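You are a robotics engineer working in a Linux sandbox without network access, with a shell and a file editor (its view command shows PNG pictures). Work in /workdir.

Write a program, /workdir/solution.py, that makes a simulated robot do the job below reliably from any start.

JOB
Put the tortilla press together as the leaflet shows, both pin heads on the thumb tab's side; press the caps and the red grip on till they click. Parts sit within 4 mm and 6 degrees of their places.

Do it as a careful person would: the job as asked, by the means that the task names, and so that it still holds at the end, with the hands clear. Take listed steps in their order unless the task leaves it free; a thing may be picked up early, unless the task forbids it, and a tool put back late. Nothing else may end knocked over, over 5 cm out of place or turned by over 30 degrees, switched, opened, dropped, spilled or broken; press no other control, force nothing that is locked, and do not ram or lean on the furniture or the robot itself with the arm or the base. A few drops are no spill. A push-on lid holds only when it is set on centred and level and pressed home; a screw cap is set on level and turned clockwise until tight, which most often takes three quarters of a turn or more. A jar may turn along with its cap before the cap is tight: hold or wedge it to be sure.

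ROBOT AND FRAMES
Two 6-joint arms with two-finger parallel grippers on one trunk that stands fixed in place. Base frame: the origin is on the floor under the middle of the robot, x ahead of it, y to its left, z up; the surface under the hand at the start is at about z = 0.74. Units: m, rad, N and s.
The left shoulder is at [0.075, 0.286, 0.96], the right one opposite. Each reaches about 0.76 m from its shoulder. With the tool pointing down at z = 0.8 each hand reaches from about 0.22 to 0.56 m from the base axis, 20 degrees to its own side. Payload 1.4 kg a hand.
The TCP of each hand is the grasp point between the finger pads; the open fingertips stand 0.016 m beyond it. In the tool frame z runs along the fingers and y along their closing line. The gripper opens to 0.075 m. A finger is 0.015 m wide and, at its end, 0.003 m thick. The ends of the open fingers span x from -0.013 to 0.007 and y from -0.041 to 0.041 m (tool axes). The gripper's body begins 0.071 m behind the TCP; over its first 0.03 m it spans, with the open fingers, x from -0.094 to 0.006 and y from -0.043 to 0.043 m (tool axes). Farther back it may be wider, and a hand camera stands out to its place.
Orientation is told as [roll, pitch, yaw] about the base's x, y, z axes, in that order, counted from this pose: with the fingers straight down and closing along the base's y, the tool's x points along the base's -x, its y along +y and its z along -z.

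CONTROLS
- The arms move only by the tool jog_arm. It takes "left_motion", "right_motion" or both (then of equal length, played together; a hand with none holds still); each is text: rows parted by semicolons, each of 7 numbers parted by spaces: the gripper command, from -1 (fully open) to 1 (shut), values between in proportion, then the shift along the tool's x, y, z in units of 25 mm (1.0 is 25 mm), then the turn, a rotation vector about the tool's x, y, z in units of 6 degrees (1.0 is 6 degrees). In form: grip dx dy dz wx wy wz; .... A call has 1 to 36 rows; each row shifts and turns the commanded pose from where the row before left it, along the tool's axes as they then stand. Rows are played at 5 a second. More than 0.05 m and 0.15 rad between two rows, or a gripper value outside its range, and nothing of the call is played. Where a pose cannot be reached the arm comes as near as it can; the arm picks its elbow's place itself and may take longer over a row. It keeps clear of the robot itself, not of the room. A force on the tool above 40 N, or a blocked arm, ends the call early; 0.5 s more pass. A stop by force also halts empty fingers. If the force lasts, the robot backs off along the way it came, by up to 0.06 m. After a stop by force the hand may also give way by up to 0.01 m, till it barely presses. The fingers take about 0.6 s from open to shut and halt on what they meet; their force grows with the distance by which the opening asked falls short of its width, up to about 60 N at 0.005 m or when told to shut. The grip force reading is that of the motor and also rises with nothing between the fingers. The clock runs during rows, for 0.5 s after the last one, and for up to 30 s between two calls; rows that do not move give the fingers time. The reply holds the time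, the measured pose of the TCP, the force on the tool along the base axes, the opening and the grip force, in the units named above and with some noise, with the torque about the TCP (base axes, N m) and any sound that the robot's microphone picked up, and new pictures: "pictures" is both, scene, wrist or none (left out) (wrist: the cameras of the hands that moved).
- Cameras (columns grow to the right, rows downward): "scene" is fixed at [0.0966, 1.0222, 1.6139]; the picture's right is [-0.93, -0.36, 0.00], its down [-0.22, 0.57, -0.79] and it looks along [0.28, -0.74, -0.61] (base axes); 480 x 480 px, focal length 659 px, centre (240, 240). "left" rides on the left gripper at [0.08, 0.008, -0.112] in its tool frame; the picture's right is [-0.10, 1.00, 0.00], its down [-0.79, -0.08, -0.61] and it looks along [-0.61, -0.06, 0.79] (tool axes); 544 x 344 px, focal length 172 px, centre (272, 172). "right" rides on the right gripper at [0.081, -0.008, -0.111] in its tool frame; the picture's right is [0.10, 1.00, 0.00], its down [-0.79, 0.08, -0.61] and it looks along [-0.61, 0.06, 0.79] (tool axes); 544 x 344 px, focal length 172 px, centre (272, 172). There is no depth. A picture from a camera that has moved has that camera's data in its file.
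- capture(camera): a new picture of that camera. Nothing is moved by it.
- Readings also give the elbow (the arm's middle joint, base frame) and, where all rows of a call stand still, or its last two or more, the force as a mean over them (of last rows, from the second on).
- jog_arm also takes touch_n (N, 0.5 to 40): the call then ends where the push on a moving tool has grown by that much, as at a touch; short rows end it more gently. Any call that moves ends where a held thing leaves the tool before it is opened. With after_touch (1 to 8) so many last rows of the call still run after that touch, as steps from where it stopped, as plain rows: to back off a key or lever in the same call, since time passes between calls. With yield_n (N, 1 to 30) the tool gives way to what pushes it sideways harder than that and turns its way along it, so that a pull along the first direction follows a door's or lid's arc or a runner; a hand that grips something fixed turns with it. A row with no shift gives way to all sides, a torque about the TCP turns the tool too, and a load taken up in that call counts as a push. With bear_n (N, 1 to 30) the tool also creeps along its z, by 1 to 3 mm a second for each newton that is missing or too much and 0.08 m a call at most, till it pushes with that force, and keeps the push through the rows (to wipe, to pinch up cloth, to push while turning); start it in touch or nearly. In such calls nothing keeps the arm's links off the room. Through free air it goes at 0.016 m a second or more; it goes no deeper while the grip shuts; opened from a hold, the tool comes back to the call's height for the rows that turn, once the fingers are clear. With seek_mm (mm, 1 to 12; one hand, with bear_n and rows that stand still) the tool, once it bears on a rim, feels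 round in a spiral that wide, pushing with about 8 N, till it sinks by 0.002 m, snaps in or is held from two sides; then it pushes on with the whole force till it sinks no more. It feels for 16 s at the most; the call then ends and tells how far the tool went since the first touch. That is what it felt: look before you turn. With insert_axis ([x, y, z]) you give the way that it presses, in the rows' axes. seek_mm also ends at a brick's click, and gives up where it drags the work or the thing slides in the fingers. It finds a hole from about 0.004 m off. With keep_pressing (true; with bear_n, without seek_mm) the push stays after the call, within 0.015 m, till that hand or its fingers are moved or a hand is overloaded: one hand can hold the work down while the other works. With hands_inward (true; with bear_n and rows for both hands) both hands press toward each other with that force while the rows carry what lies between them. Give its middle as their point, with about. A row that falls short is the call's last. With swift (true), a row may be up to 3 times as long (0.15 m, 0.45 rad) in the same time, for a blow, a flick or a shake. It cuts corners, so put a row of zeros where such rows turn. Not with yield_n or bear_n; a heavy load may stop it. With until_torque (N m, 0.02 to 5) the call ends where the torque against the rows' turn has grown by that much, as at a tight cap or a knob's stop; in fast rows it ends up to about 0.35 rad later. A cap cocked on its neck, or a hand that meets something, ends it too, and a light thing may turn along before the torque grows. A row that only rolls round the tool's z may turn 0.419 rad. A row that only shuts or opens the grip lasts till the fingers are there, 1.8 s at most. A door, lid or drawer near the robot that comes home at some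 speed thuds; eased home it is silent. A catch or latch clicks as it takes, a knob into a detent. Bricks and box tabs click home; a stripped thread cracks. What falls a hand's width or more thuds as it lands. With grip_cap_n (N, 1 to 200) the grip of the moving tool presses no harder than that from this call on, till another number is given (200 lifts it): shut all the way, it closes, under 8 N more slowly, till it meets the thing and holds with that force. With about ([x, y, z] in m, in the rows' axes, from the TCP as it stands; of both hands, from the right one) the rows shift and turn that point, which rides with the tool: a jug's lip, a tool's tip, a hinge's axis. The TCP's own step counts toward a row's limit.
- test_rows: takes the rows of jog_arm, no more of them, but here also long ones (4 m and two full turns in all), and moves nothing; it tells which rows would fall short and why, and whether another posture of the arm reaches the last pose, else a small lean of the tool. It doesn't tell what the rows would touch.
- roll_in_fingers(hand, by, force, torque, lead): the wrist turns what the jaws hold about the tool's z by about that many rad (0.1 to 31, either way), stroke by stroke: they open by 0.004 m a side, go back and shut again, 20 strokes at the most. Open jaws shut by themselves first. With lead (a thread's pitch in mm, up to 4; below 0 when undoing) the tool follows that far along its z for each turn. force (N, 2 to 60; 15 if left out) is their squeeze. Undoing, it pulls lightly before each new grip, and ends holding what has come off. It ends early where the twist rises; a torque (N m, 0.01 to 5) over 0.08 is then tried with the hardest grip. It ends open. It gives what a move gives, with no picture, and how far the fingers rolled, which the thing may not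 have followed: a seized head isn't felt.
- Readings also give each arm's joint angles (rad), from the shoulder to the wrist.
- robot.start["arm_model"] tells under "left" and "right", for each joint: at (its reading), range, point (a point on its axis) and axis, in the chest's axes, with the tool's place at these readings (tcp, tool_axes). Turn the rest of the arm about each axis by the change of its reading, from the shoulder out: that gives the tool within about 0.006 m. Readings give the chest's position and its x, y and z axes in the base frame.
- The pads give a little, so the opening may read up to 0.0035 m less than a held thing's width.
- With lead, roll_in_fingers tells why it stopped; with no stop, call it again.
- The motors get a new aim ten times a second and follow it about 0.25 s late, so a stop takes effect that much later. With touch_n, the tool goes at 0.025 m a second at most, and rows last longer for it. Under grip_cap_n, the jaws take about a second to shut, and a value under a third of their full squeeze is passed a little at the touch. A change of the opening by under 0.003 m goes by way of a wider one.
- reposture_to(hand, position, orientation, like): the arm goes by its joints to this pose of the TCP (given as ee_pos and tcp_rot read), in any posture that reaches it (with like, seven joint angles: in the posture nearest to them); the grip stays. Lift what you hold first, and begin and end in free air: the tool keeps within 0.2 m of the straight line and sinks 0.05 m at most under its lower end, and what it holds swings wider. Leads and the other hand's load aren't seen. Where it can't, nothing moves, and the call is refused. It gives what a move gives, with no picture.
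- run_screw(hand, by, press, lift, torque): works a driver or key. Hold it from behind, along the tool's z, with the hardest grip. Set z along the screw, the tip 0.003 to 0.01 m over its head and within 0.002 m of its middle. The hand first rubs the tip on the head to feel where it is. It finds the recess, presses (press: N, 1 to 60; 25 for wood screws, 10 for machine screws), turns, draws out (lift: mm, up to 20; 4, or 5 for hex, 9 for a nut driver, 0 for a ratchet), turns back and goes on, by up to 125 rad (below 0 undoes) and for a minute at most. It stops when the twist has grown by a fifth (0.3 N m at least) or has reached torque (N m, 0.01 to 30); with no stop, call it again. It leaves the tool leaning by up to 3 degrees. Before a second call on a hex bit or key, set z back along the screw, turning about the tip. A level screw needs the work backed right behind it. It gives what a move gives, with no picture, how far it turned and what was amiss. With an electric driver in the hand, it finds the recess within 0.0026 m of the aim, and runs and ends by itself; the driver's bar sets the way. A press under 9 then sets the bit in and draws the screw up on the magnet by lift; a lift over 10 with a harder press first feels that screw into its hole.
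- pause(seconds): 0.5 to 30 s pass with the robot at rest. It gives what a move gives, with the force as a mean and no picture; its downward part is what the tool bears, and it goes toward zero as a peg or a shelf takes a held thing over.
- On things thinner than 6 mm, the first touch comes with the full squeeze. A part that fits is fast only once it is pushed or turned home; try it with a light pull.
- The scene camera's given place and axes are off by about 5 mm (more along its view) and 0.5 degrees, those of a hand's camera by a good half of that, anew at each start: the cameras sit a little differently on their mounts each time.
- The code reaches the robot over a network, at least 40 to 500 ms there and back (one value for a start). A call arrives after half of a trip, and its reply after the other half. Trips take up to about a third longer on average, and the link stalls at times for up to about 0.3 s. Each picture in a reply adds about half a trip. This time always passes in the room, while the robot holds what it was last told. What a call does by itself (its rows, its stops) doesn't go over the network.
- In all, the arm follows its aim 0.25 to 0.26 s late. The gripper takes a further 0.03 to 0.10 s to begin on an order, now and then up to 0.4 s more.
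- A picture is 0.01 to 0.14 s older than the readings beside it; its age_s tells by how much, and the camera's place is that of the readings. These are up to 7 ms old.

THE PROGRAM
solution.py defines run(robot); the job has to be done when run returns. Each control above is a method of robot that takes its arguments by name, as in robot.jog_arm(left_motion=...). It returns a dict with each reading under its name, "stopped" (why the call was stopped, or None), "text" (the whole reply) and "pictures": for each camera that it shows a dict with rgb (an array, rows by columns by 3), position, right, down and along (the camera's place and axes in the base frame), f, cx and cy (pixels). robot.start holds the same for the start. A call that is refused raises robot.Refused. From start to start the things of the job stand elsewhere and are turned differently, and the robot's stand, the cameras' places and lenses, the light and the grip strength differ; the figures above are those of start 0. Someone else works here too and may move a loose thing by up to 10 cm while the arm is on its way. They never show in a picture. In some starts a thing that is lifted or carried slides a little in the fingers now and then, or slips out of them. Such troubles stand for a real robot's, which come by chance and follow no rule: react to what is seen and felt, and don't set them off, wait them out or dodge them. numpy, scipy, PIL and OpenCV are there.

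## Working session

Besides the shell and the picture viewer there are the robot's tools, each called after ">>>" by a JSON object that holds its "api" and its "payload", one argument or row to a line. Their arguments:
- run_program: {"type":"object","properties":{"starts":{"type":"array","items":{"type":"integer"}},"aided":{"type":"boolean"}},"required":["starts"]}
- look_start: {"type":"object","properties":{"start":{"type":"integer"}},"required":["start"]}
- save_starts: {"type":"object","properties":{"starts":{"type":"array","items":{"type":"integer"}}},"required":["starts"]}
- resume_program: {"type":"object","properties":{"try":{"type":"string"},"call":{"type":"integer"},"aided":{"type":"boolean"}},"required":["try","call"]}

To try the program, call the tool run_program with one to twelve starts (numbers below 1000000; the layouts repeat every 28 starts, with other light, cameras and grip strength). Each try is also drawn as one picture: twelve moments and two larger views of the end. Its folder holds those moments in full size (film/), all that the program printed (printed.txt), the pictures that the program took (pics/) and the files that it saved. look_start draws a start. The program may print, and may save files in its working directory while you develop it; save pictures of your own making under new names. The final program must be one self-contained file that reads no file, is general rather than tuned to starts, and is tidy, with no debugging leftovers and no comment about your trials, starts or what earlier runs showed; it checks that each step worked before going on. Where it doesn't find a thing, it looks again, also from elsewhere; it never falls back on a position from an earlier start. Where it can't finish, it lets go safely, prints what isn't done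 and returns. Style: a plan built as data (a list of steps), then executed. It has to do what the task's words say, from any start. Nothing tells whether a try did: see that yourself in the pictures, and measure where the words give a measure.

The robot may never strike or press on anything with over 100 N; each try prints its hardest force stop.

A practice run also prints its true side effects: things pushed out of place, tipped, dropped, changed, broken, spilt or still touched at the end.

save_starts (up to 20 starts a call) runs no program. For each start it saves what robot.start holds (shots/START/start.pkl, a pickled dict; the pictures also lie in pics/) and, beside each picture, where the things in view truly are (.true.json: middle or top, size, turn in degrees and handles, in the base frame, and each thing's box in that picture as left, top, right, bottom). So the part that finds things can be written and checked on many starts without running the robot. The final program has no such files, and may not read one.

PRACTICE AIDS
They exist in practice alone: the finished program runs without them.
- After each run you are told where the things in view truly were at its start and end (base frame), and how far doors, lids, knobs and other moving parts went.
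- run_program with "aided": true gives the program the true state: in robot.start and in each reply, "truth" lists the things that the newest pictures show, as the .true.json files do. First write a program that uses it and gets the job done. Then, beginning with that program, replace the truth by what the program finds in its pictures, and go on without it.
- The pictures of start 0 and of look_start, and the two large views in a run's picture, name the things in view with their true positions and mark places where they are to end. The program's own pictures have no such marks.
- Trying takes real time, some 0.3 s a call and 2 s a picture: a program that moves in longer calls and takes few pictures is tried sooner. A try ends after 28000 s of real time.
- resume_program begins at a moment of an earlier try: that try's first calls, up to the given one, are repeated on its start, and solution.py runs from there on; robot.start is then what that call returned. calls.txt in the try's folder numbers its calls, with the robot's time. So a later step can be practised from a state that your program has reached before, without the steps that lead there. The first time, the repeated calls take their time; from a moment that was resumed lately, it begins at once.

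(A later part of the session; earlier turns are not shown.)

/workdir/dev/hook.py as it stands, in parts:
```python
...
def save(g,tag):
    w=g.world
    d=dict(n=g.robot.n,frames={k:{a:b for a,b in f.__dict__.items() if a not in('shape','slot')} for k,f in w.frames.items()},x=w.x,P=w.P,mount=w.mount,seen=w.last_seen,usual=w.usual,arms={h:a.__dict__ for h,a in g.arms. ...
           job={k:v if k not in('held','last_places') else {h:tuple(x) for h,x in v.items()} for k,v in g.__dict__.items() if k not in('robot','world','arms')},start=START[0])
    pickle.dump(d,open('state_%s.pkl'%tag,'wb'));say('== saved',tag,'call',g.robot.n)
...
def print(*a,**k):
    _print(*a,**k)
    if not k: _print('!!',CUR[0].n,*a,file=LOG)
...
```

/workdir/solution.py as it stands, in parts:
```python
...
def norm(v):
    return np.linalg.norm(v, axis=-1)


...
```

```bash
cd /workdir; python3 - <<'E'
import numpy as np
D={22401:((350,2,-89),(365,-1),(344,2),(448,1),(447,42),(252,41),(428,3)),
22403:((369,84,-89),(384,80),(363,84),(467,85),(466,126),(271,122),(447,86)),
22405:((363,49,-88),(379,45),(357,48),(461,51),(459,91),(265,85),(441,51)),
22407:((367,8,-88),(381,5),(360,8),(464,10),(462,51),(268,45),(444,11)),
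22409:((342,50,-87),(356,47),(336,51),(438,55),(436,96),(242,85),(419,57)),
22411:((369,71,-89),(383,67),(363,72),(465,73),(464,114),(270,109),(446,76)),
22413:((345,44,-90),(359,40),(339,44),(442,44),(441,85),(247,84),(422,45)),
22415:((362,3,-90),(376,-1),(355,3),(459,1),(459,42),(264,43),(439,3)),
22417:((343,56,-89),(358,53),(336,56),(440,56),(439,97),(245,95),(420,57)),
22419:((357,33,-91),(372,29),(351,34),(454,31),(455,72),(260,75),(435,33)),
22422:((340,-11,-87),(354,-13),(333,-11),(436,-7),(434,34),(240,24),(417,-5)),
22424:((344,-51,-93),(358,-55),(338,-51),(441,-57),(443,-16),(249,-6),(421,-55))}
N=np.array([(14,-3),(-6,0),(97,0),(97,41),(-97,41),(77,0)])
for s,(b,*p) in D.items():
    a=np.radians(b[2]+90);R=np.array([[np.cos(a),np.sin(a)],[-np.sin(a),np.cos(a)]])
    print(s,np.linalg.norm((np.array(p)-b[:2])@R.T-N,axis=1).round(1))
import glob
from PIL import Image,ImageDraw
W=Image.new('RGB',(1600,1200))
for i,d in enumerate(sorted(glob.glob('runs/063_*'))):
    m=Image.open(sorted(glob.glob(d+'/film/11_*'))[0]).convert('RGB');m=m.resize((400,400*m.height//m.width));ImageDraw.Draw(m).text((4,4),d[-5:],fill='yellow');W.paste(m,(400*(i%4),400*(i//4)))
W.save('/tmp/a.png')
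E
```

```text
22401 [1.  0.1 2.9 2.8 0.4 1.1]
22403 [1.6 0.1 1.2 1.  1.3 1.2]
22405 [2.4 0.8 1.7 2.4 1.6 1.3]
22407 [0.5 1.  1.4 1.5 0.9 0.3]
22409 [0.7 1.3 0.9 0.7 1.3 3. ]
22411 [1.2 1.1 1.  1.3 1.8 3.7]
22413 [1.  0.  0.  1.  1.4 1. ]
22415 [1.  1.  2.  2.  1.4 0. ]
22417 [1.  1.  1.7 1.7 0.4 0.3]
22419 [1.3 0.9 0.3 0.4 1.  1.7]
22422 [0.3 1.1 1.4 1.2 1.3 2. ]
22424 [0.3 0.3 0.9 0.9 1.1 0.1]
```

View /tmp/a.png

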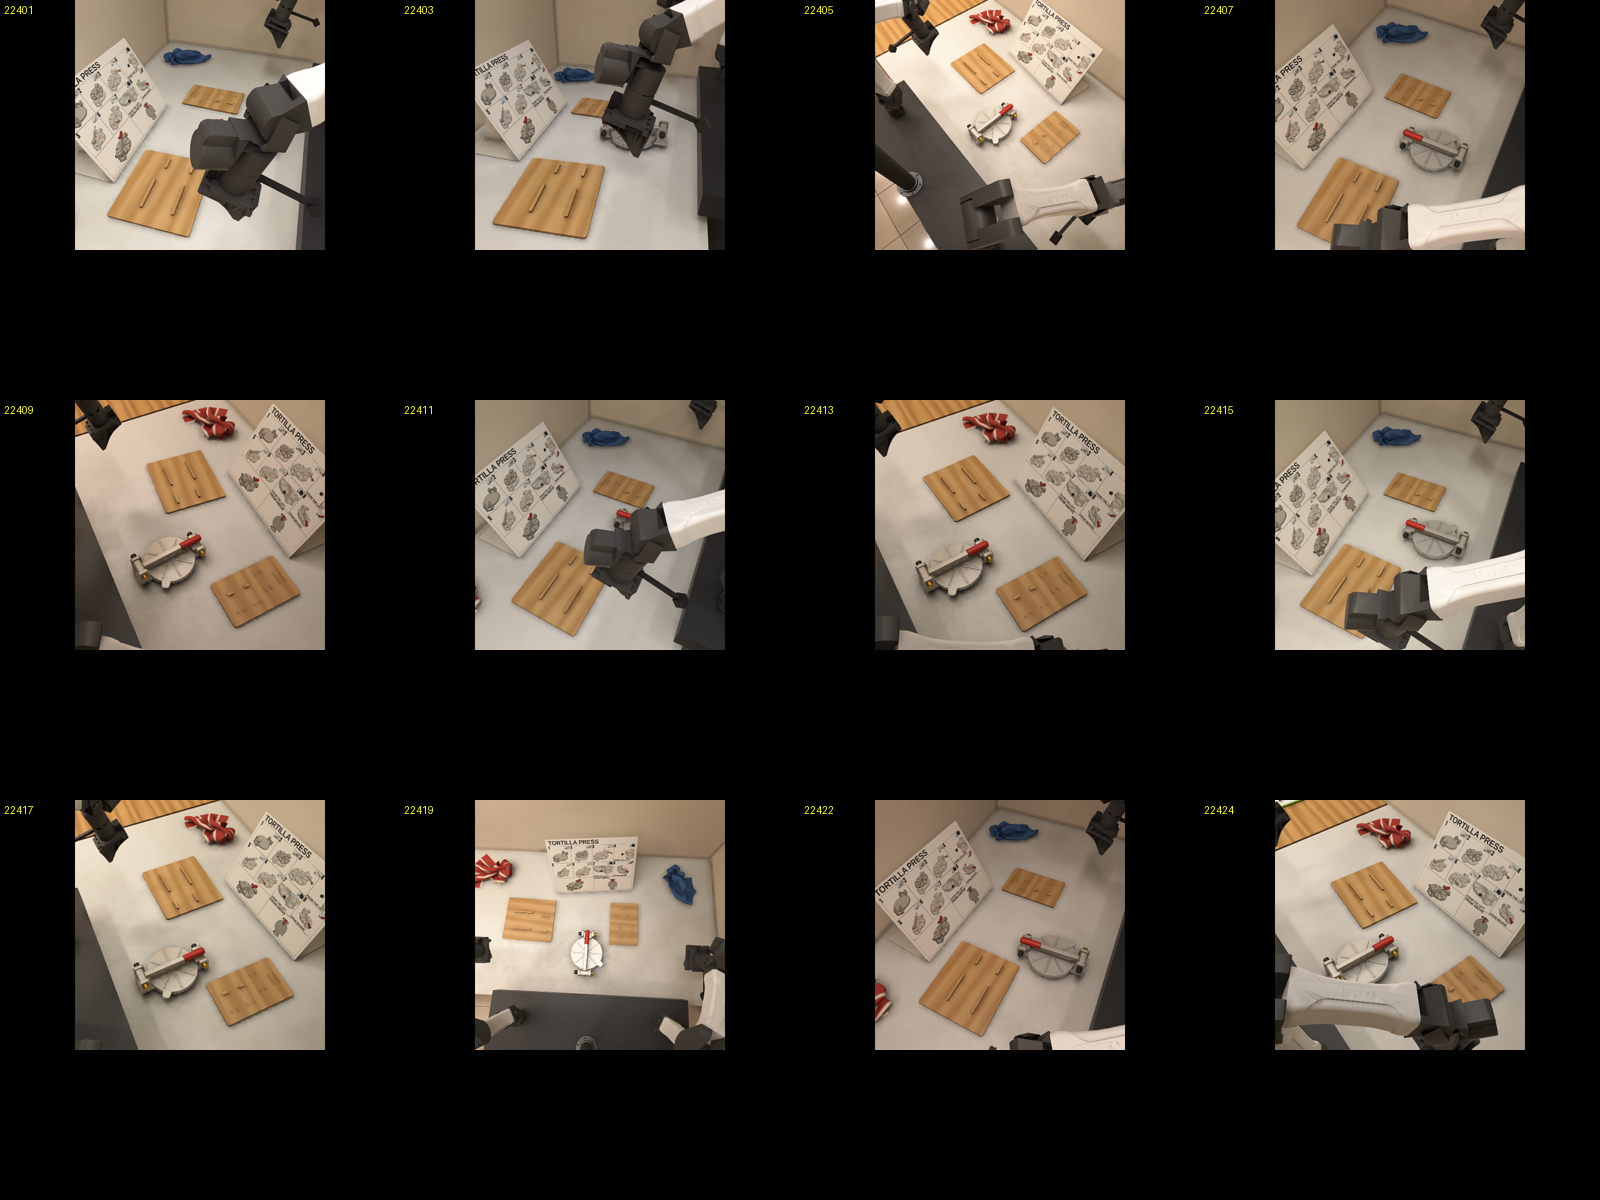

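View /workdir/runs/063_start22417/film.png

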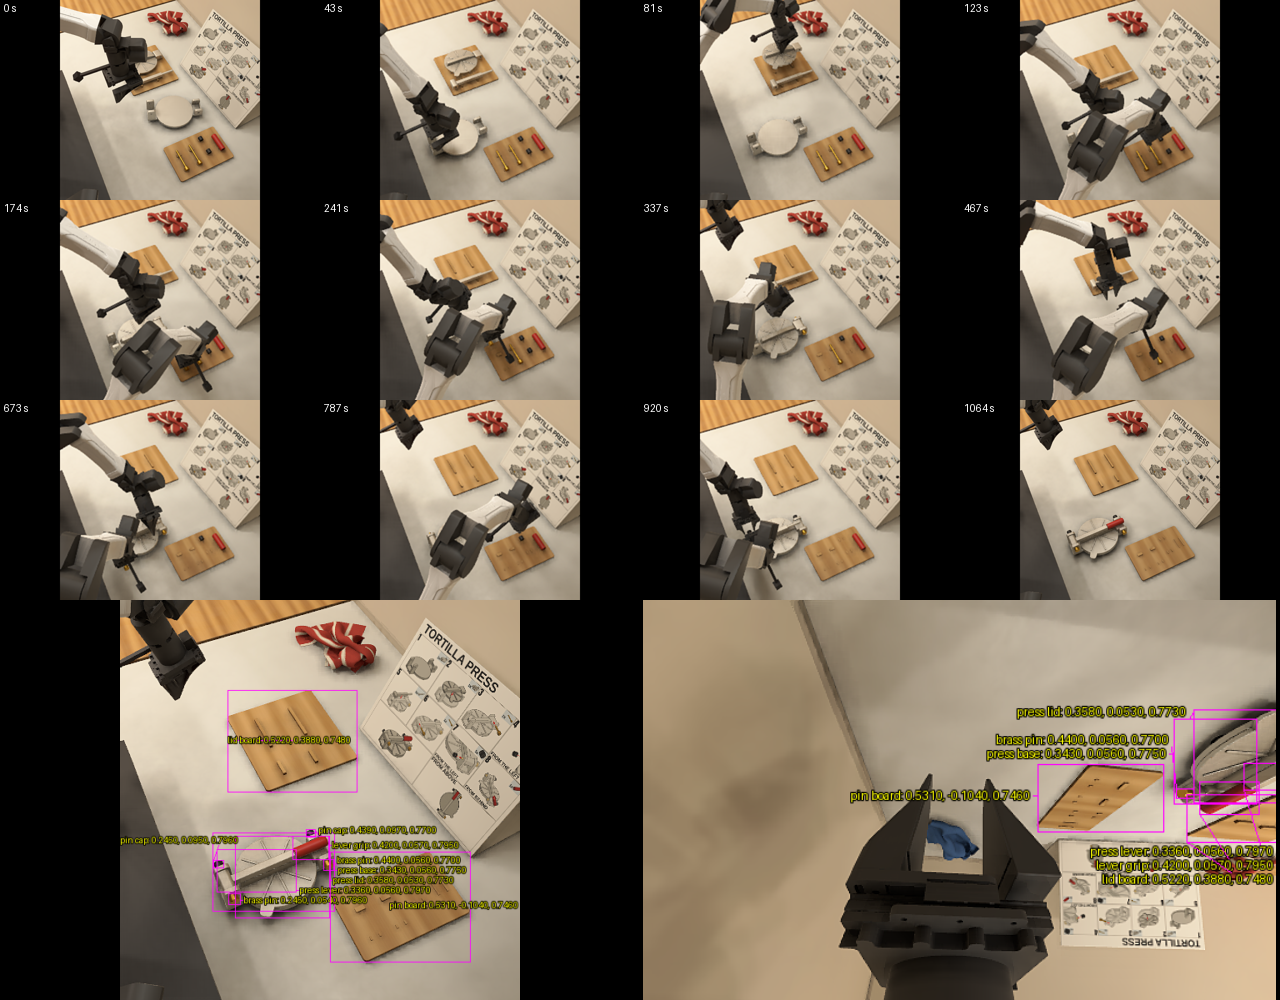

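```bash
cd /workdir && cmp solution.py runs/063_start22424/solution.py && echo "same file as tried"; grep -nE "open\(|pickle|truth|/workdir|FAULT" solution.py; grep -n "^import\|^from" solution.py
```

```text
same file as tried
7:from collections import Counter, namedtuple
8:from itertools import product
10:import cv2
11:import numpy as np
12:from scipy.spatial import ConvexHull
13:from scipy.spatial.transform import Rotation
```

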